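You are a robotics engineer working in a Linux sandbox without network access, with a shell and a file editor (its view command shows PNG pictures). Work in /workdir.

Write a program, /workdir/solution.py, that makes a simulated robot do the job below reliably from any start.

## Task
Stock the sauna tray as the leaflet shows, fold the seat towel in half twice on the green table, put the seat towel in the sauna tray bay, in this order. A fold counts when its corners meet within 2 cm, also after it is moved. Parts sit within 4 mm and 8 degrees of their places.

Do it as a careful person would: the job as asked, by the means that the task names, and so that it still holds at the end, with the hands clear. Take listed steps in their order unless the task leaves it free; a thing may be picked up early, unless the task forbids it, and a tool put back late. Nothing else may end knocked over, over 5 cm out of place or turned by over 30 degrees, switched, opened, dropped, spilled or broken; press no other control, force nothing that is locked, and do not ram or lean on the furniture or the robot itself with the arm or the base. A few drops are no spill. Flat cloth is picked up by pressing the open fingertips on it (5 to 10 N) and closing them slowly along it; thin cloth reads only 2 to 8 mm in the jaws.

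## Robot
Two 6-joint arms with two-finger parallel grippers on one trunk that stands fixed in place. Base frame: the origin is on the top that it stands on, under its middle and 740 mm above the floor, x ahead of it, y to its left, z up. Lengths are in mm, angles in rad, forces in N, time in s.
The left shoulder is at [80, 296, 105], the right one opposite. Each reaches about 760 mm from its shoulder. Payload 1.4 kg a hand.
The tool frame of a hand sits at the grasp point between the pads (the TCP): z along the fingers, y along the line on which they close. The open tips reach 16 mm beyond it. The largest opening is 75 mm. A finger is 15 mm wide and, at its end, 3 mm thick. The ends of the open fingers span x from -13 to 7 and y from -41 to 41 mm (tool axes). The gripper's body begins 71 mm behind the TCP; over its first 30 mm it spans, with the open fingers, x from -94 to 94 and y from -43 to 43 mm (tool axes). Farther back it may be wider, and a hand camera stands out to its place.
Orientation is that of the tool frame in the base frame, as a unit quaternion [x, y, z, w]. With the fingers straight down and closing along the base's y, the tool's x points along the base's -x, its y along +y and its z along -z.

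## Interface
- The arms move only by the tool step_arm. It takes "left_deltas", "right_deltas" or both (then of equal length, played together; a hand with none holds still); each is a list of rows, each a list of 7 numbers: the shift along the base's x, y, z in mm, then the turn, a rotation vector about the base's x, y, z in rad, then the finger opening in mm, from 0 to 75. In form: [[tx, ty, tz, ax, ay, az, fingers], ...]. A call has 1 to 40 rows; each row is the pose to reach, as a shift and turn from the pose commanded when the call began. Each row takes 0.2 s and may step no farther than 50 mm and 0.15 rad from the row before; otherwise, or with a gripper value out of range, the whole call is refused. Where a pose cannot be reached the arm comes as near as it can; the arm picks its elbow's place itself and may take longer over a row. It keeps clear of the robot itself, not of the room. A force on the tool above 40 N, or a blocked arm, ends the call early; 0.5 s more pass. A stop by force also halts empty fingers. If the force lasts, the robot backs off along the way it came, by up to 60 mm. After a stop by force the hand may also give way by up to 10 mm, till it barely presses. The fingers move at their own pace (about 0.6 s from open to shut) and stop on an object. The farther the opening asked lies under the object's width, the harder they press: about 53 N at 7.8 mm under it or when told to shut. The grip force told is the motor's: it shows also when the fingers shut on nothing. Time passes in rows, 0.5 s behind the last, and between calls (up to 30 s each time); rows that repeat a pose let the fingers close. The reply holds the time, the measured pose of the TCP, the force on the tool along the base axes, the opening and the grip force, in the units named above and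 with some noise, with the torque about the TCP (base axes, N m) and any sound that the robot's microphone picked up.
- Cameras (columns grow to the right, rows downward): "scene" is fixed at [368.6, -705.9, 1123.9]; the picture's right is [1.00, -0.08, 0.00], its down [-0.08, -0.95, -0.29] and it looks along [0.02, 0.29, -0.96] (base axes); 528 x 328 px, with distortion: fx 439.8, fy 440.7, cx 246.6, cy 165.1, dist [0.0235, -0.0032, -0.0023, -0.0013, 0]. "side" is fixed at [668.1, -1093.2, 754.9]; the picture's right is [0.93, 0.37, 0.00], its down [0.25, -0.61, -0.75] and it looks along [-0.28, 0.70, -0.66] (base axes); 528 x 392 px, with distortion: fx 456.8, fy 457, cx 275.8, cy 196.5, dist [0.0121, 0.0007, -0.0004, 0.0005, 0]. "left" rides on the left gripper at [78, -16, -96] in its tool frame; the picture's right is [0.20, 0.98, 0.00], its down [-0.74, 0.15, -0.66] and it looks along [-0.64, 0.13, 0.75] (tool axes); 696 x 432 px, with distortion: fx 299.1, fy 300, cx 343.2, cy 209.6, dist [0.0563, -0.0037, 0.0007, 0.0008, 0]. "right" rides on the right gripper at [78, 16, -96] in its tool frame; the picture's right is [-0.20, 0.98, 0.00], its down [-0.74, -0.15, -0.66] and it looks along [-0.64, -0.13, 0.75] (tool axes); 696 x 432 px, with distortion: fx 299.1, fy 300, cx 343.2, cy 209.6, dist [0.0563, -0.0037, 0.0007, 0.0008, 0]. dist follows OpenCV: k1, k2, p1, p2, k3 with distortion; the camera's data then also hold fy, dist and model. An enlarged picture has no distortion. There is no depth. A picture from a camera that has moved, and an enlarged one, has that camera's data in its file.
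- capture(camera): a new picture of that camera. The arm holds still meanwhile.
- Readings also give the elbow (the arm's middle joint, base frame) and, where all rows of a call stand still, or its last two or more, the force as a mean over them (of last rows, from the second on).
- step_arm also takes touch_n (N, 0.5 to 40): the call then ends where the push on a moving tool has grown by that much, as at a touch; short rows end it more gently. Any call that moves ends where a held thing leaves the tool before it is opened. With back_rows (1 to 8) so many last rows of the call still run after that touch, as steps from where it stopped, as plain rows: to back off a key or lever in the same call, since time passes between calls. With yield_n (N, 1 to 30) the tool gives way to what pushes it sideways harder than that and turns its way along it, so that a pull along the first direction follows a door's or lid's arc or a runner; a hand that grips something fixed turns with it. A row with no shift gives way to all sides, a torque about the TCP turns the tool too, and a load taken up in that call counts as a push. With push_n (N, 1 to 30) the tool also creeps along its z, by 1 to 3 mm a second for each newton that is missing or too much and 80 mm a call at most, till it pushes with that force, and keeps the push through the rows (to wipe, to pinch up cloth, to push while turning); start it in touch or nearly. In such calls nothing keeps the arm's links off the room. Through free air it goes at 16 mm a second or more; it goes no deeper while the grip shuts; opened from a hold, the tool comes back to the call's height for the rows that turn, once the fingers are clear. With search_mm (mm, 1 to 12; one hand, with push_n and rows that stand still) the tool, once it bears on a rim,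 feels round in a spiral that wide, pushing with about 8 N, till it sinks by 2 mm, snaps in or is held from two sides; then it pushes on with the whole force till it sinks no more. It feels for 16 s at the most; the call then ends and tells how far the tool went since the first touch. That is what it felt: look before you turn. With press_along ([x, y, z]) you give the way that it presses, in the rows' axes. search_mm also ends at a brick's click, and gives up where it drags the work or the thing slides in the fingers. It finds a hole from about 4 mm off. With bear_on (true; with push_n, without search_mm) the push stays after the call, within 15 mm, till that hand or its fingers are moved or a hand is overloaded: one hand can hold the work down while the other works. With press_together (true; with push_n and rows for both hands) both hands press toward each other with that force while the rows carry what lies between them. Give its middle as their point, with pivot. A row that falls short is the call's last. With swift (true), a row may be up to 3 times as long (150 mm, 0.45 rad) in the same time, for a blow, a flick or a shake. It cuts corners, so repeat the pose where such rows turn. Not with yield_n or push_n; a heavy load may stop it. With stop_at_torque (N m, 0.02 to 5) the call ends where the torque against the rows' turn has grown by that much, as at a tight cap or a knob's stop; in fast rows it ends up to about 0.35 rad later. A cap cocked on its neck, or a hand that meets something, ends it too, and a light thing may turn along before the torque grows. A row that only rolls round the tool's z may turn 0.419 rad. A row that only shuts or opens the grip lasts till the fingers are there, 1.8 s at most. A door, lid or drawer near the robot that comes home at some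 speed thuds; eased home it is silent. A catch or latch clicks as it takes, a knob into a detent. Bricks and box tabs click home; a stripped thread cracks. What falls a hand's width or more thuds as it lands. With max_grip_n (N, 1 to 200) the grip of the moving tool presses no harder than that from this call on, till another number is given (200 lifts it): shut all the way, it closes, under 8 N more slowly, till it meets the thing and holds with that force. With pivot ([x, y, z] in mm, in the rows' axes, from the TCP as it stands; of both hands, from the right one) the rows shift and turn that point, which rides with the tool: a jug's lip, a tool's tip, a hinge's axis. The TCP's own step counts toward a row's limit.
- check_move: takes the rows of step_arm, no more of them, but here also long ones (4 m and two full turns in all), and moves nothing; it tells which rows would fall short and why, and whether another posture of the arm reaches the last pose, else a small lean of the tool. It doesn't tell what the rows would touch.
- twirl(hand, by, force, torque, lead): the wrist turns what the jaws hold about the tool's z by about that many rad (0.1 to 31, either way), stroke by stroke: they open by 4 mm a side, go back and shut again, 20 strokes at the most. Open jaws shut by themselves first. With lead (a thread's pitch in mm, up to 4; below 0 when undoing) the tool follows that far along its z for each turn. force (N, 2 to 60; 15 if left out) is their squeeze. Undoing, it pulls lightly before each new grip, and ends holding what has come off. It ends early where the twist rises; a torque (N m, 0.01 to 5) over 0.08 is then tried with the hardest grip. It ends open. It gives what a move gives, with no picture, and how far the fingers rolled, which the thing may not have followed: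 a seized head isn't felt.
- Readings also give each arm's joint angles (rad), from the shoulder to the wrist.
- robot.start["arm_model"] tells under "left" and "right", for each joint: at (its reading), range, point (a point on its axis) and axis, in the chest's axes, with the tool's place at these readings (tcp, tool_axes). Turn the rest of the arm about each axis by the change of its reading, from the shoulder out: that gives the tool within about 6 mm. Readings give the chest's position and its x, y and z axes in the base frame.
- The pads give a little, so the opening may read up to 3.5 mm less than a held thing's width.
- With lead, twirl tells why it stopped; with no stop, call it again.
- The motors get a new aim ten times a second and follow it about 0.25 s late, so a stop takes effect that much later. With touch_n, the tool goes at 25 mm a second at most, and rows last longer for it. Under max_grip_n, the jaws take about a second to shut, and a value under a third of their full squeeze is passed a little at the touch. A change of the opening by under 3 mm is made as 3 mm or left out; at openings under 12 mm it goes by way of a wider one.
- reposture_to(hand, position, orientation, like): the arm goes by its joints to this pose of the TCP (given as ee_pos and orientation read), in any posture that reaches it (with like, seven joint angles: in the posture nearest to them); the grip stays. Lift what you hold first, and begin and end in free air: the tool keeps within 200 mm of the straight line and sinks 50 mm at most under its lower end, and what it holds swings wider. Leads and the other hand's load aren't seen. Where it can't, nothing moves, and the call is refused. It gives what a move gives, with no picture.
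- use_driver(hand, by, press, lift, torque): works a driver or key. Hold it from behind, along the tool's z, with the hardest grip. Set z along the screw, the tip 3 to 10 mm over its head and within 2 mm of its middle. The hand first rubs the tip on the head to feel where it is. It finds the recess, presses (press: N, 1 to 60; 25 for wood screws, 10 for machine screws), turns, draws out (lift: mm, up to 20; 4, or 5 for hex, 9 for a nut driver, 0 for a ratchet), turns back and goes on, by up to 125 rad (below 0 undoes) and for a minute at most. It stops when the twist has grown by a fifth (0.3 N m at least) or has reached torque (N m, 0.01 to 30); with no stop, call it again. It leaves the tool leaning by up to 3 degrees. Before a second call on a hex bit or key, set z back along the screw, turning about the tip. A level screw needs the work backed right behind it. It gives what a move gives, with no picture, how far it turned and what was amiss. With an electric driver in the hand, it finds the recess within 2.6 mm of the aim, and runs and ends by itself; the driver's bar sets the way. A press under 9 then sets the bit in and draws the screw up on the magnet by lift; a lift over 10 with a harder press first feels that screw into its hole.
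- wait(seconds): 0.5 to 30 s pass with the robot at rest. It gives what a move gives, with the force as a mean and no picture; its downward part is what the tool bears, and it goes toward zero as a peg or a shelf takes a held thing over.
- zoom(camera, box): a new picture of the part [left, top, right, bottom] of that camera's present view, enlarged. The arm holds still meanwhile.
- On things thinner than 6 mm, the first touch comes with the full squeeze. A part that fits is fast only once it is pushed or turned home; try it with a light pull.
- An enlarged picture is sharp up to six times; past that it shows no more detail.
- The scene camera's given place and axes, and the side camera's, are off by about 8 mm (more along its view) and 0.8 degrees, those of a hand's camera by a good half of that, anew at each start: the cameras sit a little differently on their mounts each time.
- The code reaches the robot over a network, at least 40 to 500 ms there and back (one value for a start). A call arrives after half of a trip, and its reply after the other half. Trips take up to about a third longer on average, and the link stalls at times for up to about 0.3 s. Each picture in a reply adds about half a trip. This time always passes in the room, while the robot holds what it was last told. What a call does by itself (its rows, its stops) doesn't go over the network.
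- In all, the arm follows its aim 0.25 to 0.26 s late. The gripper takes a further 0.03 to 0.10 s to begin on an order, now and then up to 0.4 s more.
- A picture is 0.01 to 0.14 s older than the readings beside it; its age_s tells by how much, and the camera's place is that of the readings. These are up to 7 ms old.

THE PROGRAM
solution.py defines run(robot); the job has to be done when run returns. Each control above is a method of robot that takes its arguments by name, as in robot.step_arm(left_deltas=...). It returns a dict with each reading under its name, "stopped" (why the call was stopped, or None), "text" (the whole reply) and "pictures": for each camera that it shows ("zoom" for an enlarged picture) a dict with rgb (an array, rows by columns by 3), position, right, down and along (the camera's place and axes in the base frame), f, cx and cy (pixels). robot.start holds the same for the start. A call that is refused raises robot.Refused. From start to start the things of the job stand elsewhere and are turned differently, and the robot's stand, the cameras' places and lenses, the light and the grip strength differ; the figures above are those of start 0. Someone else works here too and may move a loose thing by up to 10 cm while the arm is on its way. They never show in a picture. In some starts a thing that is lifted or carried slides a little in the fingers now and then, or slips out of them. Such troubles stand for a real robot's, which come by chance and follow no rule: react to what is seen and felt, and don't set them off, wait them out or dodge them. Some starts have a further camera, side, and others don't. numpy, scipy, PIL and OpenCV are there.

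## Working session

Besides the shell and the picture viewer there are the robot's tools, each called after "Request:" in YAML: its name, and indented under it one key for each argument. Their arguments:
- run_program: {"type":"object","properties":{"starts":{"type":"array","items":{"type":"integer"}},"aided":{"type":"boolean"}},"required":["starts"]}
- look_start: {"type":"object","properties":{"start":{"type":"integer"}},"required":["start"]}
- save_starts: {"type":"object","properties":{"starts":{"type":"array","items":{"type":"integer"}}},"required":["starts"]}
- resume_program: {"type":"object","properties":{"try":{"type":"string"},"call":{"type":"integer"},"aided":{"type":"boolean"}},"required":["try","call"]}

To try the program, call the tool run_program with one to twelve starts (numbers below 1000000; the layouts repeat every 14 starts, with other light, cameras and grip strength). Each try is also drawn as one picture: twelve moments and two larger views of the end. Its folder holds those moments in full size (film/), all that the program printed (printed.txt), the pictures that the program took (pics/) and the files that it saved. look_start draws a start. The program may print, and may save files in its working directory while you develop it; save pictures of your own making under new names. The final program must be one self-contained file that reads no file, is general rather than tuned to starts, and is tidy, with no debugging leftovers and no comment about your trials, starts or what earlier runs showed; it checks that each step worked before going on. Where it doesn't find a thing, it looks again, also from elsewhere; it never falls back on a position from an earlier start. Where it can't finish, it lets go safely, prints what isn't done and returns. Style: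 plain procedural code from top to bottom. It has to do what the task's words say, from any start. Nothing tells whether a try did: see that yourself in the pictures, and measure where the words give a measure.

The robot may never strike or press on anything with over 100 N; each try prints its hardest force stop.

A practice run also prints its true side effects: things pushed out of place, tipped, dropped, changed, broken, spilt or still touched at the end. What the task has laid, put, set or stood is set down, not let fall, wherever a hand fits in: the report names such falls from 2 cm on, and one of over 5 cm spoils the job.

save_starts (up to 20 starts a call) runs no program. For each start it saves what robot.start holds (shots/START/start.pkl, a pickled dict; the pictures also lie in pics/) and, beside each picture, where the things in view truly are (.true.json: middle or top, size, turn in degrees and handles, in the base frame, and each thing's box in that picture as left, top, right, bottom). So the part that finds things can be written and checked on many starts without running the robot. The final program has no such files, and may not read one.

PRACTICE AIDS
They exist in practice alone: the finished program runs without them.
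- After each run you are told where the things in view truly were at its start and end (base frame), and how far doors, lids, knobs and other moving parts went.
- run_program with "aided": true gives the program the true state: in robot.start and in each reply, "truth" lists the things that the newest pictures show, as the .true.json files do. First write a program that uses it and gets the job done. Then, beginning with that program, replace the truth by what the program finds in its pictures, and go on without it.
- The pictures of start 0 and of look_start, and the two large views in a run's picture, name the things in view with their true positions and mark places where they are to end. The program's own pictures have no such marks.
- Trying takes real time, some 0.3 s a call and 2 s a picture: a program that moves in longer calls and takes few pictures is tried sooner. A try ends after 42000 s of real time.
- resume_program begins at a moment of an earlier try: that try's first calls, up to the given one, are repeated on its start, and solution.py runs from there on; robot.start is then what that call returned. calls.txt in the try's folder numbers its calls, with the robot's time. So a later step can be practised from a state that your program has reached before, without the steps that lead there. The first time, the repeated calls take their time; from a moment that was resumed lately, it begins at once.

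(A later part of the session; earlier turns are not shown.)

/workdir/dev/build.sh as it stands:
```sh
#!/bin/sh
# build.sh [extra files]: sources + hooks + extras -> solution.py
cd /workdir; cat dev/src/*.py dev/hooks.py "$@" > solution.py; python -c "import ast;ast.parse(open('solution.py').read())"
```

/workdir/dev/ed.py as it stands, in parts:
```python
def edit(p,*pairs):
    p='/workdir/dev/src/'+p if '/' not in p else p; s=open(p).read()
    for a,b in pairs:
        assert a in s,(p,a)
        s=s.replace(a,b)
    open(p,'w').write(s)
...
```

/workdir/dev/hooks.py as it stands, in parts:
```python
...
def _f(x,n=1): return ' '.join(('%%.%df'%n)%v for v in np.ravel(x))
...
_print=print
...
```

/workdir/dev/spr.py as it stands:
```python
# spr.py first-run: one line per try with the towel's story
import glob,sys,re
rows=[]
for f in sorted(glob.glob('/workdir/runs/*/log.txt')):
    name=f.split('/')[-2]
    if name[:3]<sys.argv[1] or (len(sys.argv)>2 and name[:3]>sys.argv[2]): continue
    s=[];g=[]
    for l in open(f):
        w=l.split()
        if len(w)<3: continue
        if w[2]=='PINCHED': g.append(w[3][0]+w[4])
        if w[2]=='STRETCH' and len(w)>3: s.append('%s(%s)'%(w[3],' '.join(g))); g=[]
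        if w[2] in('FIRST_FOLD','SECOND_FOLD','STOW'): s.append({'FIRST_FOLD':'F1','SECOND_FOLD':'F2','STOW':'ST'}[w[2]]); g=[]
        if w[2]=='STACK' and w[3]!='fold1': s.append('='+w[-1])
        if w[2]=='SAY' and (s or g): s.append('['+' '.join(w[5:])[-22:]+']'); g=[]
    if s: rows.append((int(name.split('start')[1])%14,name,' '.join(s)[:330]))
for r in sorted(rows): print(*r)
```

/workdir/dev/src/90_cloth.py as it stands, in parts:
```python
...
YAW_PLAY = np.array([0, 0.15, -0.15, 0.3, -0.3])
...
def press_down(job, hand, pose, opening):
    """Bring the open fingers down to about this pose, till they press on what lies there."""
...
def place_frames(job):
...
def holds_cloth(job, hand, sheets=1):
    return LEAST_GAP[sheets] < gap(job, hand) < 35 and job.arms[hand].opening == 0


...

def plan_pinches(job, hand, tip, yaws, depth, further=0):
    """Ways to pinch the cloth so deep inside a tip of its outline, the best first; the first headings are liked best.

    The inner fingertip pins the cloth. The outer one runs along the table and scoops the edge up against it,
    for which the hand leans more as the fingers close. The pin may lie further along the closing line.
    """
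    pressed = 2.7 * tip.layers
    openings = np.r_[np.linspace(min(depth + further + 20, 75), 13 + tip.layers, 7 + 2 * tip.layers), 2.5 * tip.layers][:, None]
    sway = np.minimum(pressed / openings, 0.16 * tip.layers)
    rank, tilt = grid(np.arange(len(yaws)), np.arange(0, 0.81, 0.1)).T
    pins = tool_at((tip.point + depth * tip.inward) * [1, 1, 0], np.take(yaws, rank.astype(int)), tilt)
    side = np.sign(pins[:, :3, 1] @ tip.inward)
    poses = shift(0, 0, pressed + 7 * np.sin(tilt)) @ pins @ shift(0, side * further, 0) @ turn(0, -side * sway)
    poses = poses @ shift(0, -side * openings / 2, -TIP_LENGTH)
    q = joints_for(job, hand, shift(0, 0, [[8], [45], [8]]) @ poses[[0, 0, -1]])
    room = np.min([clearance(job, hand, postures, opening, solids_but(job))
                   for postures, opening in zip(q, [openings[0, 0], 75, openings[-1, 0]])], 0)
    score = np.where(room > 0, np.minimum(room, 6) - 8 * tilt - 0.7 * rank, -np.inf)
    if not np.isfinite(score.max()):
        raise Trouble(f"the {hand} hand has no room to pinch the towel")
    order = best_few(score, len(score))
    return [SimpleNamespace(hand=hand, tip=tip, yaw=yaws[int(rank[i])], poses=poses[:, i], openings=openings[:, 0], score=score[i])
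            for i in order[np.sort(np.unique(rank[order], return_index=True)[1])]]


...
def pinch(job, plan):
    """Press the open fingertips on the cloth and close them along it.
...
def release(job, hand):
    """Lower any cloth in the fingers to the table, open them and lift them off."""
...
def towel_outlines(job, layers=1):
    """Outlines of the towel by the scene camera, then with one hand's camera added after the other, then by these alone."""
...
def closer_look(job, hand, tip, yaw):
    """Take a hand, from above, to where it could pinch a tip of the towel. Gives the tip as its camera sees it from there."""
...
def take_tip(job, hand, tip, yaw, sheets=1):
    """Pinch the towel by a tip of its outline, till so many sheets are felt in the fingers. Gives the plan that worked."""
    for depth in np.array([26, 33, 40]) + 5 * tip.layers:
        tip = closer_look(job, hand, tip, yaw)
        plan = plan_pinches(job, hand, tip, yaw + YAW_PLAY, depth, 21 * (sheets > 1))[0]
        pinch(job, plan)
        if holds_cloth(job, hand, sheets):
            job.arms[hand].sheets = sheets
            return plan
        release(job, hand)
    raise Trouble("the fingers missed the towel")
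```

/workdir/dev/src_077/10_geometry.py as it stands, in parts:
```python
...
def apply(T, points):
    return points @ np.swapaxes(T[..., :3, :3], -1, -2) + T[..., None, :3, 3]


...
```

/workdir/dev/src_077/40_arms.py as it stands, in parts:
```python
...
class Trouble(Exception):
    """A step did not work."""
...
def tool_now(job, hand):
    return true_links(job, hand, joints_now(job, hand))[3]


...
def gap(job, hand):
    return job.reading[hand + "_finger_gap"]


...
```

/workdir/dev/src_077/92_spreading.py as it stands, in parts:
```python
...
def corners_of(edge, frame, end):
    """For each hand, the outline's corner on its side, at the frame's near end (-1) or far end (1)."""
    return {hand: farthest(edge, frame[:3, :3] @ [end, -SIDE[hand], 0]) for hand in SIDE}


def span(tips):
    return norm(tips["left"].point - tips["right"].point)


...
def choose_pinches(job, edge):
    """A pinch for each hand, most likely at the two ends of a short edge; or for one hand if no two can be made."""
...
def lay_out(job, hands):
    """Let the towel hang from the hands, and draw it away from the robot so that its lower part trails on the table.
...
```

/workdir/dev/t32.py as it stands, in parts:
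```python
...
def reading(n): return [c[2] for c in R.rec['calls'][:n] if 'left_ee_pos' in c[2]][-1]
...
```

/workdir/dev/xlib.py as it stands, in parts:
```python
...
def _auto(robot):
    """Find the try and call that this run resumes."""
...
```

```bash
cd /workdir && cat dev/src/95_folding.py; cat dev/x11.py; cat dev/xlib.py
```

```text
# ---------------------------------------------------------------- folding the towel

MIRROR_X, MIRROR_Y = np.diag([-1.0, 1, 1, 1]), np.diag([1.0, -1, 1, 1])
PACKET = TOWEL_SIDES / 2
# Round the second fold, the inner layer gains twice this on the outer one; the first fold shares that out to both its ends.
GAIN = 12.0


def take_edge(job, corners, yaws):
    """Pinch a corner with each hand in turn, at headings that are given in the edge's frame, and better the corners by the closer looks.

    On a short edge the left hand leans back to make room. Gives the edge's frame and the grips in it.
    """
    ahead = heading(edge_frame(corners)[:3, 0])
    plans = {"left": take_tip(job, "left", corners["left"], ahead + yaws["left"])}
    if span(corners) < 250:
        draw(job, {"left": [shift(0, 0, 5) @ turning("left", plans["left"].grip, 0.25, 0.5)]}, 10)
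    plans["right"] = take_tip(job, "right", corners["right"], ahead + yaws["right"], corners["right"].layers)
    corners.update({hand: plan.tip for hand, plan in plans.items()})
    frame = edge_frame(corners)
    return frame, {hand: inv(frame) @ plan.grip for hand, plan in plans.items()}


def widened(grips, more):
    return {hand: shift(0, -SIDE[hand] * more / 2, 0) @ grip for hand, grip in grips.items()}


def move_edge(job, grips, frames, step=22):
    draw(job, {hand: frames @ grip for hand, grip in grips.items()}, step)


def sight_corners(job, frame, end, corners, layers):
    """Better the corners at an end of the frame by what each hand's own camera sees."""
    for hand in SIDE:
        corner = corners_of(towel_outline(job, [look(job, hand)], layers), frame, end)[hand]
        if corner.square:
            corners[hand] = corner


def turning(hand, grip, share, tilt):
    """The grip turned a share of the way to facing the other hand, and tipped by tilt or more, both about the fingertips."""
    tips, tilt = grip @ shift(0, 0, TIP_LENGTH), np.maximum(tilt + np.arcsin(grip[2, 0]), 0)
    yaw = share * (SIDE[hand] * np.pi / 2 - heading(-grip[:3, 0]))
    return shift(*tips[:3, 3]) @ turn(2, yaw) @ shift(*-tips[:3, 3]) @ tips @ turn(1, -tilt) @ shift(0, 0, -TIP_LENGTH)


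def first_fold(job, corners):
    """Hang the towel by its short edge, lay its lower half across the bench, and bring the edge back over it."""
    picked, grips = take_edge(job, corners, {"left": -2.5, "right": -1.4})
    grips = widened({**grips, "left": turning("left", grips["left"], 0, 0.2)}, 4)
    start, lower = job.bench @ shift(PACKET[0] - 15, 16, 0) @ turn(2, np.pi / 2 - 0.06), {}
    move_edge(job, grips, picked @ shift([20, 40, 30], 0, [90, 220, 400]))
    move_edge(job, grips, blend(picked @ shift(30, 0, 400), start @ shift(-110, -40, 400), 3)[1:], 16)
    move_edge(job, grips, start @ shift([-80, 40, 210], [-35, 0, 0], [360, 335, 190]), 16)
    sight_corners(job, start, -1, lower, 1)
    move_edge(job, grips, start @ shift([60], 0, [80]), 16)
    sight_corners(job, start, -1, lower, 1)
    if len(lower) < 2 or abs(span(lower) - TOWEL_SIDES[0]) > 22:
        raise Trouble("the towel's lower corners do not lie flat")
    grips = widened({**grips, "left": turning("left", grips["left"], 0, 0.35)}, np.clip(span(lower) - span(corners), -16, 6))
    end = edge_frame(lower) @ shift(1.5, -GAIN, 3 * TOWEL_THICKNESS) @ turn(2, -0.025)
    move_edge(job, grips, end @ shift([30, 0], 0, [30, 13]), 10)
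    move_edge(job, grips, end[None], 5)
    let_down(job, {hand: start[:3, :3] @ [1, SIDE[hand], 0] for hand in SIDE})


def swayed(grip, angle):
    return grip @ shift(0, 0, TIP_LENGTH) @ turn(0, angle) @ shift(0, 0, -TIP_LENGTH)


def stroke_out(job, hand, outward):
    """Open the fingers outward, and stroke the packet's upturned edge flat with the inner one, as far as there is room."""
    lengths = np.linspace(5, 55, 11)
    openings, drops = np.interp(lengths, [0, 20, 35, 55], [4, 44, 44, 26]), np.interp(lengths, [20, 30], [0, -6])
    path = within_reach(job, hand, shift(*np.outer(outward[:2], lengths), drops) @ tool_now(job, hand))
    count = max(np.cumprod(own_clearance(job, hand, path, 40, solids_but(job))[0] > 3).sum(), 3)
    play(job, {hand: path[:count]}, {hand: openings[:count]})
    glide(job, {hand: [shift(0, 0, 50) @ tool_now(job, hand)]}, 14)


def second_fold(job, near, far):
    """Turn the near half of the strip over onto the far half; the hands turn with the corners, to their own mirror image.

    The right hand's fingers close along the strip, so that its two layers go round the fold without slack.
    That hand draws the last stretch alone, to the lower corner as its own camera then sees it.
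    """
    picked, grips = take_edge(job, near, {"left": -2.45, "right": np.pi / 2})
    grips, corner = widened(grips, -6), far["right"]
    beside = turn(2, heading(corner.point - near["right"].point)) @ shift(-3, span(near) / 2 + 10, 0)
    end, arc = shift(*corner.point[:2], 0) @ beside, np.array([[0.28, 0.66, 1], [0, 0, 0], [0.24, 0.62, 0.77]])
    turned = {"left": turning("left", grips["left"], np.array([0.35, 0.65, 1]), np.array([0.5, 0.55, 0.6])),
              "right": swayed(grips["right"], [-0.1, -0.25, -0.25])}
    rising = {hand: shift(*arc * (PACKET[0] - grip[0, 3])) @ turned[hand] for hand, grip in grips.items()}
    draw(job, {hand: [*picked @ poses, end @ MIRROR_X @ poses[1] @ MIRROR_Y] for hand, poses in rising.items()}, 16)
    grips = {"left": turning("left", grips["left"], 0, 0.38), "right": turned["right"][-1]}
    grips = {hand: MIRROR_X @ grip @ MIRROR_Y for hand, grip in grips.items()}
    move_edge(job, grips, end @ shift([-62, -42], 0, [68, 48]), 14)
    corner = nearby_tip(job, "right", corner, 2)
    move_edge(job, grips, shift(*corner.point[:2], 0) @ beside @ shift([-24, -18], 0, [34, 23]), 6)
    let_down(job, {"left": end[:3, :3] @ [-1, -1, 0]})
    corner = nearby_tip(job, "right", corner, 2)
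    goal = shift(*corner.point[:2], 23) @ beside @ grips["right"]
    draw(job, {"right": [goal]}, 4)
    settle(job, "right", goal, 1.5, 2)
    stroke_out(job, "right", end[:3, 0])


def inspect_fold(job):
    """The near and far corners of the folded towel, if they make a rectangle of the right size."""
    for edge in towel_outlines(job, 2 * job.folds):
        near, far = corners_of(edge, job.bench, -1), corners_of(edge, job.bench, 1)
        sides = np.array([[norm(far[hand].point - near[hand].point) for hand in SIDE], [span(near), span(far)]])
        if abs(sides.T - TOWEL_SIDES / [job.folds, 2]).max() < 24:
            return near, far
    job.folds = 0
    raise Trouble("the fold is not even")


def fold_towel(job):
    """Make the folds that the towel still lacks. Gives the corner at which its own corners meet."""
    if job.folds == 0:
        first_fold(job, spread(job))
        job.folds = 1
    if job.folds == 1:
        second_fold(job, *inspect_fold(job))
        job.folds = 2
    return inspect_fold(job)[1]["right"]


def check_bay(job):
    """See that the towel covers as much of the bay as it should when folded, and leaves the walls free."""
    view = look(job, "scene", around(TRAY, job.tray, 40))
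    cloth = np.float32(view.colour[..., 1] - view.colour[..., 0] > -0.42)
    floor = grid(*np.outer(BAY_SIZE, np.linspace(-0.49, 0.49, 40)), [20]) + [*BAY_MIDDLE, 0]
    rim = edge_rectangle(*BAY_MIDDLE, TRAY_SIZE[2], *np.add(BAY_SIZE, 4), 5)[:, :3]
    covered = sample(cloth, project(view, apply(job.tray, floor))).mean()
    overhung = sample(cv2.erode(cloth, np.ones((7, 7))), project(view, apply(job.tray, rim[rim[:, 1] > -50]))).mean()
    if not 0.8 < covered * np.prod(BAY_SIZE) / PACKET.prod() < 1.5 or overhung > 0.15:
        raise Trouble("the towel does not lie squarely in the bay")


def stow(job, corner):
    """Scoop up the corner where the folded towel's layers end, and draw it over the bay's wall to its opposite corner."""
    check_tray(job)
    plan = take_tip(job, "right", corner, heading(corner.inward) - 0.75 * np.pi, 4)
    picked = shift(*plan.tip.point[:2], 0) @ turn(2, heading(plan.tip.inward) - 0.75 * np.pi)
    place = job.tray @ shift(*BAY_MIDDLE + PACKET * [0.5, -0.5] - [14, 2], TRAY_FLOOR)
    grip = inv(picked) @ plan.grip
    move_edge(job, {"right": grip}, picked @ shift([0], -10, 30), 8)
    grip = tool_at((grip @ shift(0, 0, TIP_LENGTH))[:3, 3] * [1, 1, 0], heading(-grip[:3, 0]), 0.3) @ shift(0, 0, -TIP_LENGTH)
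    move_edge(job, {"right": grip}, np.array([picked @ shift(40, -40, 110), *place @ shift([-150, -50], [160, 48], [130, 70])]), 14)
    move_edge(job, {"right": grip}, place @ shift([0], 0, 4 * TOWEL_THICKNESS), 8)
    let_down(job, {"right": place[:3, 1]})
    park(job, "right")
    check_bay(job)

def _state(job,F,label):
    look(job,'right',tool_now(job,'right')[:3,3]+grid([-70,70],[-70,70],[-25,10])); t=_D.fresh.get('seat towel'); C=np.array(t['own_corners'])
    if not hasattr(_D,'order'):
        o=np.argsort(C[:,2]); lo=o[:2][np.argsort((C[o[:2]]@F[:3,0]))]; _D.order=[*lo,o[3],o[2]]
    c=apply(inv(F),C[_D.order]); T=tool_now(job,'right'); s=-np.sign(T[:3,1]@F[:3,0]); tip=(inv(F)@T@shift(0,s*gap(job,'right')/2,16))[:3,3]
    _print(label,' | '.join('%4.0f %3.0f %2.0f'%tuple(x) for x in c),' tip %4.0f %3.0f %4.1f'%tuple(tip),'F',_f(job.reading['right_force'],0))
def _main(robot):
    job=_auto(robot); k=_next(); tool=tool_now(job,'right')
    out=job.bench[:3,:3]@[np.cos(0.07),np.sin(0.07),0]; F=shift(*(tool@shift(0,0,16))[:2,3],0)@turn(2,heading(out))
    _state(job,F,'start')
    lengths=np.arange(5,76,5.); tip=(tool@shift(0,0,16))[2,3]
    drops=np.interp(lengths,*[([22,35],[0,19-tip]),([5,15],[0,25-tip]),([5,15],[0,22-tip]),([5,15],[0,28-tip])][k%4])
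    P=shift(*np.outer(out[:2],lengths),drops)@tool; op=np.minimum(4+2*lengths,44)
    for a,b in ((0,2),(2,4),(4,6),(6,8),(8,10),(10,12),(12,15)):
        play(job,{'right':within_reach(job,'right',P[a:b])},{'right':op[a:b]}); _state(job,F,'%5d'%lengths[b-1])
    glide(job,{'right':[shift(0,0,30)@P[-1],shift(0,0,30)@P[7]]},14); _state(job,F,'  end')


def _zoom(job,hand): look(job,hand,tool_now(job,hand)[:3,3]+grid([-55,55],[-55,55],[-25,10]))
def _aided(): return 'seat towel' in _D.truth
def _near(job,h,label):
    _zoom(job,h); t=_D.fresh.get('seat towel')
    if t:
        c=apply(inv(tool_now(job,h)),np.array(t['own_corners'])); i=np.where(norm(c,axis=1)<70)[0]
        _log(label,h,i,' | '.join(_f(x,0) for x in c[i]),'gap',gap(job,h))
def _grips(job,*a):
    if holds_cloth(job,'right'): _near(job,'right','GRIP')
_wrap('let_down',before=_grips)
_wrap('pinch',lambda r,job,p:_near(job,p.hand,'TOOK'))
def _report(job,label,frame):
    t=_D.fresh.get('seat towel')
    if not t: return
    C=np.array(t['own_corners']); c=(C-C.mean(0))@frame[:3,:3]; c[:,2]=C[:,2]; c=c[np.argsort(c[:,2])]
    if label=='fold1':
        c=c[np.argsort(c[:,0])]; _log('STACK',label,'top-bottom near',_f((c[1]-c[0])*np.sign(c[1,2]-c[0,2]),0),'far',_f((c[3]-c[2])*np.sign(c[3,2]-c[2,2]),0))
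    else: _log('STACK',label,' | '.join(_f(x,0) for x in c),'max %.0f'%norm(c[:,None,:2]-c[:,:2],axis=2).max())
def _after_inspect(r,job):
    layers=2*job.folds
    near,far=r; _log('SIDES',_f([norm(far[h].point-near[h].point) for h in SIDE]+[span(near),span(far)],0)); _report(job,'fold%d'%(layers//2),job.bench)
    if layers==4: _peek(job,at=(390,-100,0),size=130)
_wrap('inspect_fold',_after_inspect)
def _after_stow(job,*a): _peek(job,at=(540,-460,0),size=180); _report(job,'bay',job.tray)
_wrap('check_bay',before=_after_stow)
_wrap('choose_pinches',lambda r,job,e:_log('CHOSE',{p.hand:_f(p.tip.point[:2],0) for p in r}))
_wrap('nearby_tip',lambda r,*a:(_log('CLOSER'),_after_corner(r,None)))
_wrap('stretch',lambda r,job:_log('STRETCH %.0f'%(2*r)))

_persist=persist
def persist(job,step,tries): return _persist(job,step,min(tries,4))

def _auto(robot):
    """Find the try and call that this run resumes."""
    import glob,os
    for d in sorted(glob.glob('/workdir/runs/*/rec.pkl'))[::-1]:
        name=d.split('/')[-2]
        if name[:3]<'066': break
        if not any(abs(float(l.split()[1][1:])-robot.start['t'])<40 and ' '.join('%.0f'%v for v in robot.start['right_ee_pos'])[:3] in l for l in open(d[:-7]+'log.txt') if ' step ' in l): continue
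        rec=_pk.load(open(d,'rb'))
        if rec['calls'][0][0]=='old': continue
        best=min(((sum(norm(np.subtract(c[2][k],robot.start[k])) for k in ('left_ee_pos','right_ee_pos','t')),i+1) for i,c in enumerate(rec['calls']) if 'left_ee_pos' in c[2]))
        if best[0]<4:
            del rec; _print('resuming',name,best); return _resume(robot,name,best[1])
    raise SystemError('no match')

class _Cap(BaseException): pass
def _cap(*a,**k):
    if len(_D.calls)>_D.cap and not _D.capped: _D.capped=True; raise SystemError('call cap')
_D.cap=1100; _D.capped=False
_wrap('towel_outlines',before=_cap)

def _next():
    k=int(open('/workdir/tmp/k').read()); open('/workdir/tmp/k','w').write(str(k+1)); return k
```

```bash
cd /workdir && python dev/spr.py 066 077 2>&1 | cut -c1-420; grep -n "PRESS" dev/src/*.py | head -3
```

```text
0 066_start140 311(l3.7 r4.0) 296(l2.5 r3.1) F1 F2 =30 ST [ed out of the fingers.] =29 ST =26 [towel lies in its bay.]
0 077_start168 290(l6.7 r4.2) 276(l2.6 r3.1) F1 [rners do not lie flat.] 293() 295(l2.5 r2.8) F1 F2 =21 ST =25 [towel lies in its bay.]
1 066_start141 304(l2.9 r2.6) F1 [the arms would meet.] 282() 295(l2.6 r2.6) F1 [the arms would meet.] 285() 279(l3.1 r2.4) F1 [the arms would meet.] 283() 278(l3.1 r2.6) 279(l2.4 r3.7) 272(l3.5 r2.6) F1 292(l2.4 r2.6) [s not laid in the bay.]
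2 066_start142 309(l2.9 r2.7) F1 [the arms would meet.] 287() 315(l0.0 l4.6 r3.4) 392(l2.2 r0.0 r0.1 r2.2) 378(l3.6 r3.9) 313(l4.8 r3.9) 386(l2.5 r5.7) 292(l2.5 r2.4) 398(l2.5 r3.4) [el would not lie flat.] 366(l2.2 r2.7) 280(l2.4 r4.2) 301(l2.8 r4.1) 298(l2.5 r2.9) F1 F2 [ell short of its goal.] F2 [s not laid in the bay.]
2 077_start156 307(l2.9 r2.6) F1 F2 =24 ST =26 [towel lies in its bay.]
5 077_start159 320(l3.1 r2.3) F1 F2 =35 ST =40 [towel lies in its bay.]
6 066_start132 316(l3.4 r2.4) F1 [the arms would meet.] 293() 292(l3.0 r2.6) F1 [the arms would meet.] 290() 288(l3.0 r2.4) F1 [the arms would meet.] 293() 506(l2.8 r0.0 r2.8) 419(l2.6 r7.6) 487(l2.4 r0.0 r2.4) 290(l3.8 r3.6) F1 293(l2.4 r2.8) [s not laid in the bay.]
6 070_start146 313(l2.8 r2.6) F1 F2 =27 ST =21 [towel lies in its bay.]
7 066_start133 313(l2.5 r2.5) F1 [the arms would meet.] 291() 295(l2.5 r2.5) F1 [the arms would meet.] 291() 296(l2.9 r2.5) F1 [the arms would meet.] 291() [o longer where it was.] 337(l2.5 r2.5) [ed out of the fingers.] 316(l4.3 r4.0) 375(l3.6 r1.8) 419(l4.7 r2.5) 417(l2.5 r2.5) [s not laid in the bay.]
7 070_start147 310(l2.3 r2.6) F1 F2 =52 ST =51 [towel lies in its bay.]
7 071_start147 F2
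7 073_start147 F2 =49 =22 =22
7 075_start147 F2 =50 =21 =21 =21
8 066_start134 310(l2.9 r2.5) F1 [the arms would meet.] 291() 291(l2.9 r2.7) 298(l2.5 r2.9) F1 F2 [the fold is not even.] 245(l4.6 r0.0 r2.3) 268(l4.0 r2.9) 295(l3.4 r4.2) 338(l4.2 r4.8) 298(l6.9 r3.8) 284(l2.7 r4.2) 504(l2.5 r4.2) [el would not lie flat.] 312(l2.5 r3.4) F1 F2 =19 ST =17 [towel lies in its bay.]
9 066_start135 [o longer where it was.] 324(l2.3 r2.6) F1 [the arms would meet.] 286() 295(l2.9 r2.6) F1 [the arms would meet.] 289() 291(l3.2 r2.6) F1 [the arms would meet.] 285() 221(l3.2 r5.5) 433(l3.2 r4.3) [ell short of its goal.] 406() 510(l2.6 r3.2) 434(l2.9 r3.2) [ell short of its goal.] 392(l1.7 r4.1) 468(l4.6 r0.0 r4.1) [ell short of
9 070_start149 [o longer where it was.] 330(l2.8 r2.6) 274(l2.6 r3.6) F1 F2 =22 ST =20 [towel lies in its bay.]
9 077_start163 298(l0.0 l2.8 r2.8) F1 [the arms would meet.] 282() 286(l3.0 r2.8) F1 [the arms would meet.] 277() 294(l3.2 r2.6) F1 [the arms would meet.] 286() [o longer where it was.] 334(l3.6 r4.0) 315(l2.6 r2.8) F1 F2 [s not laid in the bay.]
10 066_start136 305(l2.8 r2.8) F1 [the arms would meet.] 286() 297(l2.6 r2.6) F1 [the arms would meet.] 283() 221(l2.9 r5.0) 285(l2.6 r3.0) F1 F2 =28 ST =22 [towel lies in its bay.]
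10 067_start136 =15 =56
10 068_start136 =19 =25
10 069_start136 =11
10 070_start150 307(l2.9 r2.5) F1 F2
11 066_start137 320(l2.9 r2.9) F1 [the arms would meet.] 292() 296(l2.9 r2.6) F1 [the arms would meet.] 290() 280(l3.3 r2.6) F1 [the arms would meet.] 291() 279(l3.5 r2.6) F1 292(l2.4 r2.6) [s not laid in the bay.]
11 070_start151 313(l2.6 r2.9) F1 F2 =30 ST =23 [e squarely in the bay.] [wel is not to be seen.] [wel is not to be seen.] [s not laid in the bay.]
11 074_start151 F2 =57 =20 =20
11 076_start151 F2 =56 =16 =18 =18
11 077_start165 [d thing left the tool.] 324(l5.0 r2.9) 368(l8.5 r2.5) 365(l2.5 r2.5) 324(l6.3 r2.7) 389(l0.0 l2.9 r2.5) 301(l5.4 r5.8) [el would not lie flat.] 468(l4.9 r4.3) 338(l4.3 r0.0 r3.1) 238(l3.8 r2.7) 294(l2.5 r2.9) F1 F2 =21 ST =19 [towel lies in its bay.]
12 066_start138 303(l0.0 l6.8 r2.6) 266(l2.9 r2.9) 295(l2.9 r2.5) F1 [the arms would meet.] 293() 293(l2.9 r2.5) F1 [the arms would meet.] 286() 294(l2.9 r2.6) F1 [the arms would meet.] 287() 285(l2.9 r2.9) 268(l4.2 r4.3) 445(l2.2 r2.9) 330(l4.5 r8.1) 299(l4.4 r4.3) 470(l4.0 r2.7) 313(l4.4 r9.5) [s not laid in the bay.]
12 070_start152 318(l0.0 l6.5 r2.7) 426(l4.6 r3.0) 353(l4.2 r3.4) 251(l2.7 r2.7) 485(l2.7 r3.4) [arm to move the towel.] 399(l3.4 r2.7) [el would not lie flat.] 269(l4.2 r3.0)
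13 066_start139 317(l2.6 r2.7) F1 [the arms would meet.] 292() 291(l3.1 r2.6) F1 [the arms would meet.] 290() 315(l2.6 r3.7) 297(l3.1 r3.7) 287(l4.1 r4.1) 444(l3.4 r2.6) 298(l4.2 r0.0 r4.1) 316(l2.6 r7.0) 507(l3.6 r2.6) [el would not lie flat.] 343(l2.6 r4.2) 359(l4.2 r3.6) F1 391(l0.0 l0.0 l3.7 r3.2) [s not laid in the bay.]
13 070_start153 302(l2.8 r2.4) F1 F2 =15 ST =18 [towel lies in its bay.]
dev/src/80_stocking.py:7:PRESS = {"push_n": 7, "press_along": [0, 0, -1]}
dev/src/80_stocking.py:210:    play(job, paced({"right": straight(job, "right", way @ tool_now(job, "right"))}, 5), **PRESS)
dev/src/90_cloth.py:109:        set_fingers(job, hand, [opening] * rows, **PRESS)
```

```bash
cd /workdir && cat dev/src/40_arms.py; ls dev/x*.py; cat dev/x10.py
```

```text
# ---------------------------------------------------------------- the real arms and their cameras

class Trouble(Exception):
    """A step did not work."""


# A step also fails when a picture or a plan leaves nothing to reckon with.
SETBACKS = (Trouble, ValueError, LookupError, cv2.error)

# An arm's errors: offsets of its six joints, a shift of its foot, and a shift and turn of its camera about the fingers.
ERROR_SPREAD = np.repeat([0.012, 0.04, 4, 0.6, 0.005], 3)
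MID_POSTURE = np.array([-0.2, 0.07, 1.73, 1.34, 1.57, -0.2])


def foot_shift(hand, errors):
    """The foot's shift, reckoned so that the joints' offsets leave the tool in place in the middle of its reach."""
    drift = links(hand, MID_POSTURE + errors[:6])[3] - links(hand, MID_POSTURE)[3]
    return shift(*errors[6:9] - drift[:3, 3])


def true_links(job, hand, q):
    errors = job.arms[hand].errors
    return foot_shift(hand, errors) @ np.array(links(hand, q + errors[:6]))


def joints_for(job, hand, T):
    """The joint readings at which the tool truly has this pose."""
    errors = job.arms[hand].errors
    return inverse_kinematics(hand, inv(foot_shift(hand, errors)) @ T) - errors[:6]


def joints_now(job, hand):
    return np.delete(job.reading[hand + "_joint angles"], 2)


def tool_now(job, hand):
    return true_links(job, hand, joints_now(job, hand))[3]


def mount(job, hand):
    return to_pose(job.arms[hand].errors[9:]) @ job.arms[hand].mount


def gap(job, hand):
    return job.reading[hand + "_finger_gap"]


def holding(job):
    """Whether the right hand's opening still fits the part that it took."""
    return job.load is not None and job.load.width - 6 < gap(job, "right") < job.load.width + 3


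def body_now(job, hand):
    """The convex pieces of an arm as it stands."""
    *arm, tool = true_links(job, hand, joints_now(job, hand))
    pieces = [moved(T, balls) for T, balls in zip(arm, LINK_SPHERES)] + [moved(shift(*arm_foot(hand)), FOOT_SPHERES)]
    return [moved(tool, balls) for balls in hand_spheres(hand, gap(job, hand))] + pieces


def play(job, paths, openings=None, **options):
    """Run paths of joint readings, one row for each posture. Gives why they were stopped, if they were."""
    count = len(next(iter(paths.values())))
    for first in range(0, count, 20):
        rows = {}
        for hand, path in paths.items():
            start, poses = links(hand, joints_now(job, hand))[3], links(hand, path[first:first + 20])[3]
            fingers = np.broadcast_to((openings or {}).get(hand, job.arms[hand].opening), count)[first:first + 20]
            rows[hand] = np.c_[poses[:, :3, 3] - start[:3, 3], to_vector(poses @ inv(start))[:, 3:], fingers]
            job.arms[hand].opening = fingers[-1]
        lead = int(max(max(norm(row[0, :3]) / 48, norm(row[0, 3:6]) / 0.14) for row in rows.values()))
        ramp = np.c_[np.outer(np.arange(1, lead + 1) / (lead + 1), np.ones(6)), np.ones(lead)]
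        deltas = {hand + "_deltas": np.vstack([ramp * row[0], row]).tolist() for hand, row in rows.items()}
        try:
            job.reading = job.robot.step_arm(**deltas, **options)
        except job.robot.Refused as refusal:
            raise Trouble(f"the robot refused a move ({refusal})") from None
        if job.load and not holding(job):
            raise Trouble(f"the {job.load.name} slipped in the fingers")
        if job.reading["stopped"]:
            return job.reading["stopped"]
    return None


def paced(paths, step):
    """The paths in as many even rows as it takes for no tool to go faster than step in a row."""
    length = 0
    for hand, path in paths.items():
        poses = links(hand, path)[3]
        moves = to_vector(inv(poses[:-1]) @ poses[1:])
        turns = np.maximum(norm(moves[:, 3:], axis=1), 0.7 * abs(np.diff(path, axis=0)).max(1))
        length = np.maximum(length, np.maximum(norm(moves[:, :3], axis=1), 320 * turns) + 1e-6)
    along = np.r_[0, np.cumsum(length)]
    at = np.linspace(0, along[-1], int(along[-1] / step) + 2)[1:]
    return {hand: np.stack([np.interp(at, along, joint) for joint in path.T], 1) for hand, path in paths.items()}


def reachable(job, hand, poses):
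    """The joint path through these tool poses."""
    path = joints_for(job, hand, poses)
    if np.maximum(joint_room(path), joint_room(path + [0, 0, 0.2, 0, 0, 0])).min() < -0.02:
        raise Trouble(f"the {hand} hand can't reach along its way")
    return path


def straight(job, hand, *goals):
    """The joint path that takes the tool along straight lines through these poses."""
    corners = [tool_now(job, hand), *goals]
    return reachable(job, hand, np.vstack([blend(a, b, 12) for a, b in zip(corners, corners[1:])]))


def follow(job, paths, step=30, openings=None):
    """Go along joint paths on which nothing should be met."""
    stopped = play(job, paced(paths, step), openings)
    if stopped:
        raise Trouble(f"the arm {stopped.split(';')[0]}")
    for hand, path in paths.items():
        if norm((true_links(job, hand, path[-1])[3] - tool_now(job, hand))[:3, 3]) > 30:
            raise Trouble(f"the {hand} arm fell short of its goal")


def settle(job, hand, goal, tolerance=0.8, tries=4):
    """Make up for the joints' friction till the tool stands at the goal."""
    for _ in range(tries):
        error = to_vector(inv(goal) @ tool_now(job, hand))
        if max(norm(error[:3]), 80 * norm(error[3:])) < tolerance:
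            break
        follow(job, {hand: straight(job, hand, goal)}, 15)


def set_fingers(job, hand, openings, **options):
    openings = np.atleast_1d(openings)
    return play(job, {hand: np.tile(joints_now(job, hand), (len(openings), 1))}, {hand: openings}, **options)


def look(job, camera, points=None):
    """A view from a camera, enlarged on the points if there are any, with its true pose and the robot masked out."""
    whole = job.cameras[camera]
    if points is None:
        view = make_view(job.robot.capture(camera=camera)["pictures"][camera], whole.green, 0.13)
    else:
        whole.pose = job.scene_pose if camera == "scene" else tool_now(job, camera) @ mount(job, camera)
        pixels = np.clip(project(whole, points), 0, whole.size)
        half = whole.size / 2 * np.clip((np.ptp(pixels, axis=0) / whole.size).max(), 1 / 6, 1)
        middle = np.clip((pixels.min(0) + pixels.max(0)) / 2, half, whole.size - half)
        box = np.clip(np.r_[middle - half, middle + half], 0, np.tile(whole.size, 2)).tolist()
        view = make_view(job.robot.zoom(camera=camera, box=box)["pictures"]["zoom"], whole.green, 0.13)
    view.pose = job.scene_pose if camera == "scene" else tool_now(job, camera) @ mount(job, camera)
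    if points is not None:
        view.scale = view.lens[0, 0] / norm(np.mean(points, 0) - view.pose[:3, 3])
    directions = unit(grid(*[(-1, 0, 1)] * 3))
    for hand in SIDE:
        pieces = body_now(job, hand)
        for balls in pieces[:5] if hand == camera else pieces:
            margin = 1.5 if hand == camera else 10
            hide(view, (balls[:, None, :3] + (balls[:, None, 3:] + margin) * directions).reshape(-1, 3))
    if job.tray is not None:
        view.bay = bay_pixels(view, job.tray)
    return view
dev/x1.py
dev/x10.py
dev/x11.py
dev/x2.py
dev/x3.py
dev/x4.py
dev/x4lib.py
dev/x5.py
dev/x6.py
dev/x7.py
dev/x8.py
dev/x9.py
dev/xlib.py

def _corner_pics(job,point):
    look(job,'right',point+grid([-50,50],[-50,50],[0,25])); _report(job,'now',job.bench)
_wrap('let_down',lambda r,job,inw:_corner_pics(job,tool_now(job,'right')[:3,3]*[1,1,0]+job.bench[:3,:3]@[15,-10,0]))
def _main(robot):
    job=_auto(robot); job.folds=1
    second_fold(job,*inspect_fold(job))
    job.folds=2
    inspect_fold(job)
_ld=let_down
def let_down(job,inwards):
    if list(inwards)!=['right']: return _ld(job,inwards)
    out=-inwards['right']; tool=tool_now(job,'right'); z=23 if _D.t<750 else 17
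    tip=(tool@shift(0,0,16))[2,3]
    op=np.r_[np.linspace(14,44,4),[44]*10]; d=np.r_[(op[:4]-4)/2,np.linspace(24,75,10)]; dz=np.r_[0,0,0,0,np.linspace(0,z-tip,3),[z-tip]*7]
    P=shift(out[0]*d,out[1]*d,dz)@tool
    play(job,{'right':within_reach(job,'right',P[:4])},{'right':op[:4]}); _corner_pics(job,tool[:3,3]*[1,1,0]+20*out)
    play(job,{'right':within_reach(job,'right',P[4:])},{'right':op[4:]})
    glide(job,{'right':[shift(0,0,40)@P[-1]]},14)
    _corner_pics(job,tool[:3,3]*[1,1,0]+20*out)
```

```bash
cd /workdir/dev && python - <<'EOF'
from ed import *
edit('90_cloth.py',
('def plan_pinches(job, hand, tip, yaws, depth, further=0):','def plan_pinches(job, hand, tip, yaws, depth, further=0, pleat=0):'),
('    pressed = 2.7 * tip.layers\n','    pressed = 2.7 * tip.layers + pleat\n'),
('np.minimum(pressed / openings, 0.16 * tip.layers)','np.minimum(pressed / openings, 0.16 * tip.layers + pleat / 40)'),
)
EOF
cat > x12.py <<'EOF'

def _rock(job,hand,tip,yaw,depth):
    hs=[]
    for pleat in (9,-2.7,9,-2.7):
        plan=plan_pinches(job,hand,tip,[yaw],depth,0,pleat)[0]
        press_down(job,hand,plan.poses[0],plan.openings[0])
        tips=apply(tool_now(job,hand),np.array([[0,s*plan.openings[0]/2,16] for s in (1,-1)]))
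        hs.append(tips[:,2].min()); _print('  rock',hand,pleat,_f(tips[:,2],1),'F',_f(job.reading[hand+'_force'],0))
    return hs[1]-hs[0]
def take_tip(job, hand, tip, yaw, sheets=1):
    for depth in np.array([26, 33, 40]) + 5 * tip.layers:
        tip = closer_look(job, hand, tip, yaw)
        plan = plan_pinches(job, hand, tip, yaw + YAW_PLAY, depth)[0]
        t=_rock(job,hand,tip,plan.yaw,depth); _print('PILE',hand,'%.1f'%t,'square',tip.square)
        plan = plan_pinches(job, hand, tip, plan.yaw + YAW_PLAY, depth, 0, np.clip(t-2.2,0,9))[0]
        pinch(job, plan); _print('gap',gap(job,hand))
        if holds_cloth(job, hand, sheets):
            job.arms[hand].sheets = sheets
            return plan
        release(job, hand)
    raise Trouble("the fingers missed the towel")
def _main(robot):
    job=_auto(robot); place_frames(job)
    for edge in islice(towel_outlines(job), 2): pass
    plans = choose_pinches(job, edge)
    for plan in plans:
        take_tip(job, plan.hand, plan.tip, plan.yaw)
    lay_out(job, [plan.hand for plan in plans])
    for edge in islice(towel_outlines(job), 1):
        corners = corners_of(edge, job.desk, -1)
        _print('corners',[(c.square,c.runs) for c in corners.values()],span(corners))
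EOF
cd .. && sh dev/build.sh dev/xlib.py dev/x12.py; grep -n "CHOSE" runs/077_start165/log.txt runs/070_start149/log.txt runs/070_start152/log.txt runs/077_start163/log.txt runs/077_start168/log.txt | awk -F: '!s[$1]++'; grep -n -B12 -m1 CHOSE runs/070_start152/log.txt | cut -c1-150
```

```text
runs/077_start165/log.txt:595:293 t635 CHOSE {'left': '351 -23', 'right': '256 -254'}
runs/070_start149/log.txt:441:322 t538 CHOSE {'left': '359 2', 'right': '270 -232'}
runs/070_start152/log.txt:554:403 t732 CHOSE {'left': '315 -45', 'right': '218 -284'}
runs/077_start163/log.txt:641:322 t694 CHOSE {'left': '358 8', 'right': '271 -229'}
runs/077_start168/log.txt:746:392 t783 CHOSE {'left': '347 -80', 'right': '160 -225'}
542-398 t717  corner 135 -129 BLUNT 169 runs [98 52] true#1 err 21.0 34.0 -1.0
543-398 t717  corner 219 -285 square 91 runs [ 54 108] true#2 err 2.7 -3.6 1.0
544-399 t723   step r 20 d 487.1 206.3 -12.2 at 322 -350 320 F 0 0 1 gap 13.7 0.2  
545-400 t725   step r 7 d -77.1 201.9 -1.5 at 243 -148 318 F 0 0 1 gap 13.7 0.1  
546-402 t730   step r 20 d -200.0 -463.9 5.8 at 46 -612 323 F 0 -1 2 gap 13.7 0.0  
547-403 t732   step r 7 d -214.0 56.6 8.0 at -168 -555 331 F 0 1 -1 gap 13.7 0.1  
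548-403 t732  outline s398 r401 387 TRUE 210 -152 3 | 114 -163 6 | 216 -281 4 | 318 -46 3 open 0.28
549-403 t732  corner 119 -159 BLUNT 118 runs [64 64] true#1 err 4.8 3.7 -1.0
550-403 t732  corner 218 -284 square 90 runs [ 54 110] true#2 err 2.5 -2.7 1.0
551-403 t732  corner 218 -284 square 90 runs [ 54 110] true#2 err 2.5 -2.7 1.0
552-403 t732  corner 315 -45 square 79 runs [108  78] true#3 err -3.5 1.0 2.0
553-403 t732  corner 118 -161 BLUNT 117 runs [68 64] true#1 err 4.0 1.9 -1.0
554:403 t732 CHOSE {'left': '315 -45', 'right': '218 -284'}
```

Request:
resume_program:
  try: "077_start165"
  call: 293
  aided: true

```text
start 165: the program ran to its end; ended at 805 s after 89 calls; force stops 0; side effects: none; picture: runs/079_start165/film.png
truly, at the start (base frame, mm): tar shampoo bottle middle [280.0, -460.0, 57.0], turned -133.0 degrees; lotion bottle middle [419.0, -204.0, 52.0], turned -52.0 degrees; birch scent bottle middle [304.0, -328.0, 49.0], turned 95.0 degrees; sauna honey bottle middle [175.0, -342.0, 40.0], turned 51.0 degrees; tar soap bar middle [350.0, -264.0, 35.0], turned -135.0 degrees; sauna sand timer middle [374.0, -346.0, 9.0], turned -49.0 degrees; nail brush middle [199.0, -427.0, 43.0], turned -88.0 degrees; pumice stone middle [234.0, -389.0, 38.0], turned -64.0 degrees; seat towel middle [276.0, -142.0, 21.0], its own corners [[243.0, -131.0, 3.0], [152.0, -144.0, 4.0], [249.0, -253.0, 4.0], [352.0, -19.0, 3.0]], 28% lying open; green table top [375.0, -191.0, 0.0], turned -45.0 degrees; sauna tray bay top [541.0, -463.0, 5.0], turned -45.0 degrees; sauna tray middle [502.0, -502.0, 15.0], turned -45.0 degrees
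truly, at the end (base frame, mm): tar shampoo bottle middle [466.0, -675.0, 63.0], turned -147.0 degrees; lotion bottle middle [331.0, -538.0, 58.0], turned -82.0 degrees; birch scent bottle middle [423.0, -629.0, 55.0], turned -71.0 degrees; sauna honey bottle middle [377.0, -585.0, 46.0], turned -38.0 degrees; tar soap bar middle [505.0, -629.0, 41.0], turned 134.0 degrees; sauna sand timer middle [459.0, -581.0, 71.0], turned -46.0 degrees; nail brush middle [418.0, -540.0, 49.0], turned -45.0 degrees; pumice stone middle [374.0, -496.0, 44.0], turned -46.0 degrees; seat towel middle [395.0, -45.0, 9.0], its own corners [[286.0, 125.0, 6.0], [286.0, -210.0, 3.0], [490.0, -214.0, 14.0], [422.0, 113.0, 23.0]], 49% lying open; green table top [375.0, -191.0, 0.0], turned -45.0 degrees; sauna tray bay top [541.0, -463.0, 5.0], turned -45.0 degrees
resuming 077_start165 (np.float64(0.7162277660169378), 293)
  rock left 9 -2.7 9.2 F -0 2 7
  rock left -2.7 3.7 3.9 F 2 0 10
  rock left 9 -2.3 10.2 F 2 1 8
  rock left -2.7 4.6 5.1 F 2 -0 6
PILE left 6.3 square False
gap 5.0
  rock right 9 11.2 -0.3 F -1 -4 17
  rock right -2.7 1.5 1.1 F 0 -1 9
  rock right 9 11.4 -0.3 F 0 -3 8
  rock right -2.7 2.1 2.2 F 0 -2 9
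PILE right 1.4 square False
gap 2.9
corners [(np.True_, array([188, 220])), (np.True_, array([220, 120]))] 336.4476760590776
382 t804 END cpu 4 rss 216 8
```

Request:
resume_program:
  try: "070_start152"
  call: 403
  aided: true

```text
start 152: the program ran to its end; ended at 756 s after 14 calls; force stops 0; side effects: none; picture: runs/080_start152/film.png
truly, at the start (base frame, mm): tar shampoo bottle middle [381.0, -262.0, 57.0], turned -43.0 degrees; lotion bottle middle [256.0, -347.0, 52.0], turned -31.0 degrees; birch scent bottle middle [262.0, -477.0, 49.0], turned -61.0 degrees; sauna honey bottle middle [157.0, -282.0, 40.0], turned -98.0 degrees; tar soap bar middle [334.0, -365.0, 35.0], turned -176.0 degrees; sauna sand timer middle [437.0, -307.0, 9.0], turned -49.0 degrees; nail brush middle [402.0, -199.0, 43.0], turned -82.0 degrees; pumice stone middle [128.0, -384.0, 38.0], turned 112.0 degrees; seat towel middle [240.0, -164.0, 21.0], its own corners [[210.0, -152.0, 3.0], [114.0, -163.0, 6.0], [216.0, -281.0, 4.0], [318.0, -46.0, 3.0]], 28% lying open; green table top [375.0, -191.0, 0.0], turned -45.0 degrees; sauna tray bay top [541.0, -463.0, 5.0], turned -45.0 degrees; sauna tray middle [502.0, -502.0, 15.0], turned -45.0 degrees; leaflet middle [726.0, -233.0, 133.0], turned -46.0 degrees
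truly, at the end (base frame, mm): tar shampoo bottle middle [465.0, -675.0, 63.0], turned -73.0 degrees; lotion bottle middle [329.0, -537.0, 58.0], turned -60.0 degrees; birch scent bottle middle [421.0, -631.0, 55.0], turned -166.0 degrees; sauna honey bottle middle [376.0, -585.0, 46.0], turned 23.0 degrees; tar soap bar middle [505.0, -627.0, 41.0], turned 136.0 degrees; sauna sand timer middle [459.0, -581.0, 71.0], turned -45.0 degrees; nail brush middle [419.0, -541.0, 49.0], turned -45.0 degrees; pumice stone middle [373.0, -495.0, 44.0], turned 135.0 degrees; seat towel middle [240.0, -164.0, 21.0], its own corners [[210.0, -152.0, 3.0], [114.0, -163.0, 6.0], [216.0, -281.0, 4.0], [318.0, -46.0, 3.0]], 28% lying open; green table top [375.0, -191.0, 0.0], turned -45.0 degrees; sauna tray bay top [541.0, -463.0, 5.0], turned -45.0 degrees; leaflet middle [726.0, -233.0, 133.0], turned -46.0 degrees
resuming 070_start152 (np.float64(0.27320508075690064), 403)
<run_path>.Trouble: the towel is no longer where it was
417 t756 END cpu 2 rss 217 8
```

Request:
resume_program:
  try: "070_start149"
  call: 322
  aided: true

```text
start 149: the program ran to its end; ended at 690 s after 86 calls; force stops 0; side effects: none; picture: runs/081_start149/film.png
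truly, at the start (base frame, mm): tar shampoo bottle middle [397.0, -239.0, 57.0], turned 113.0 degrees; lotion bottle middle [373.0, -379.0, 52.0], turned -59.0 degrees; birch scent bottle middle [272.0, -360.0, 49.0], turned -129.0 degrees; sauna honey bottle middle [160.0, -397.0, 40.0], turned -115.0 degrees; tar soap bar middle [319.0, -405.0, 35.0], turned -28.0 degrees; sauna sand timer middle [459.0, -298.0, 9.0], turned -41.0 degrees; nail brush middle [357.0, -283.0, 43.0], turned -65.0 degrees; pumice stone middle [205.0, -317.0, 38.0], turned 137.0 degrees; seat towel middle [283.0, -120.0, 21.0], its own corners [[249.0, -109.0, 3.0], [158.0, -122.0, 5.0], [261.0, -235.0, 5.0], [357.0, 1.0, 3.0]], 28% lying open; green table top [375.0, -191.0, 0.0], turned -45.0 degrees; sauna tray bay top [541.0, -463.0, 5.0], turned -45.0 degrees; sauna tray middle [502.0, -502.0, 15.0], turned -45.0 degrees; leaflet middle [726.0, -247.0, 133.0], turned -36.0 degrees
truly, at the end (base frame, mm): tar shampoo bottle middle [469.0, -675.0, 63.0], turned 84.0 degrees; lotion bottle middle [329.0, -537.0, 58.0], turned -91.0 degrees; birch scent bottle middle [422.0, -629.0, 55.0], turned 6.0 degrees; sauna honey bottle middle [378.0, -584.0, 46.0], turned 93.0 degrees; tar soap bar middle [506.0, -628.0, 41.0], turned -46.0 degrees; sauna sand timer middle [459.0, -581.0, 71.0], turned -45.0 degrees; nail brush middle [419.0, -541.0, 49.0], turned -44.0 degrees; pumice stone middle [374.0, -497.0, 44.0], turned 135.0 degrees; seat towel middle [390.0, -53.0, 8.0], its own corners [[283.0, 120.0, 3.0], [284.0, -219.0, 3.0], [487.0, -216.0, 29.0], [422.0, 101.0, 34.0]], 48% lying open; green table top [375.0, -191.0, 0.0], turned -45.0 degrees; sauna tray bay top [541.0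, -463.0, 5.0], turned -45.0 degrees
resuming 070_start149 (np.float64(0.657259536840044), 322)
  rock left 9 -0.7 11.6 F 1 -0 7
  rock left -2.7 6.9 7.3 F 2 0 8
  rock left 9 -1.0 11.5 F -1 1 6
  rock left -2.7 7.1 7.0 F 1 0 8
PILE left 7.6 square False
gap 3.8
  rock right 9 10.6 -1.0 F 1 -2 8
  rock right -2.7 0.6 0.6 F 1 -1 8
  rock right 9 10.5 -0.9 F 0 -1 7
  rock right -2.7 1.1 0.7 F 0 -1 6
PILE right 1.7 square True
gap 2.8
corners [(np.True_, array([160, 220])), (np.True_, array([220, 124]))] 339.3260578513149
408 t690 END cpu 4 rss 226 8
```

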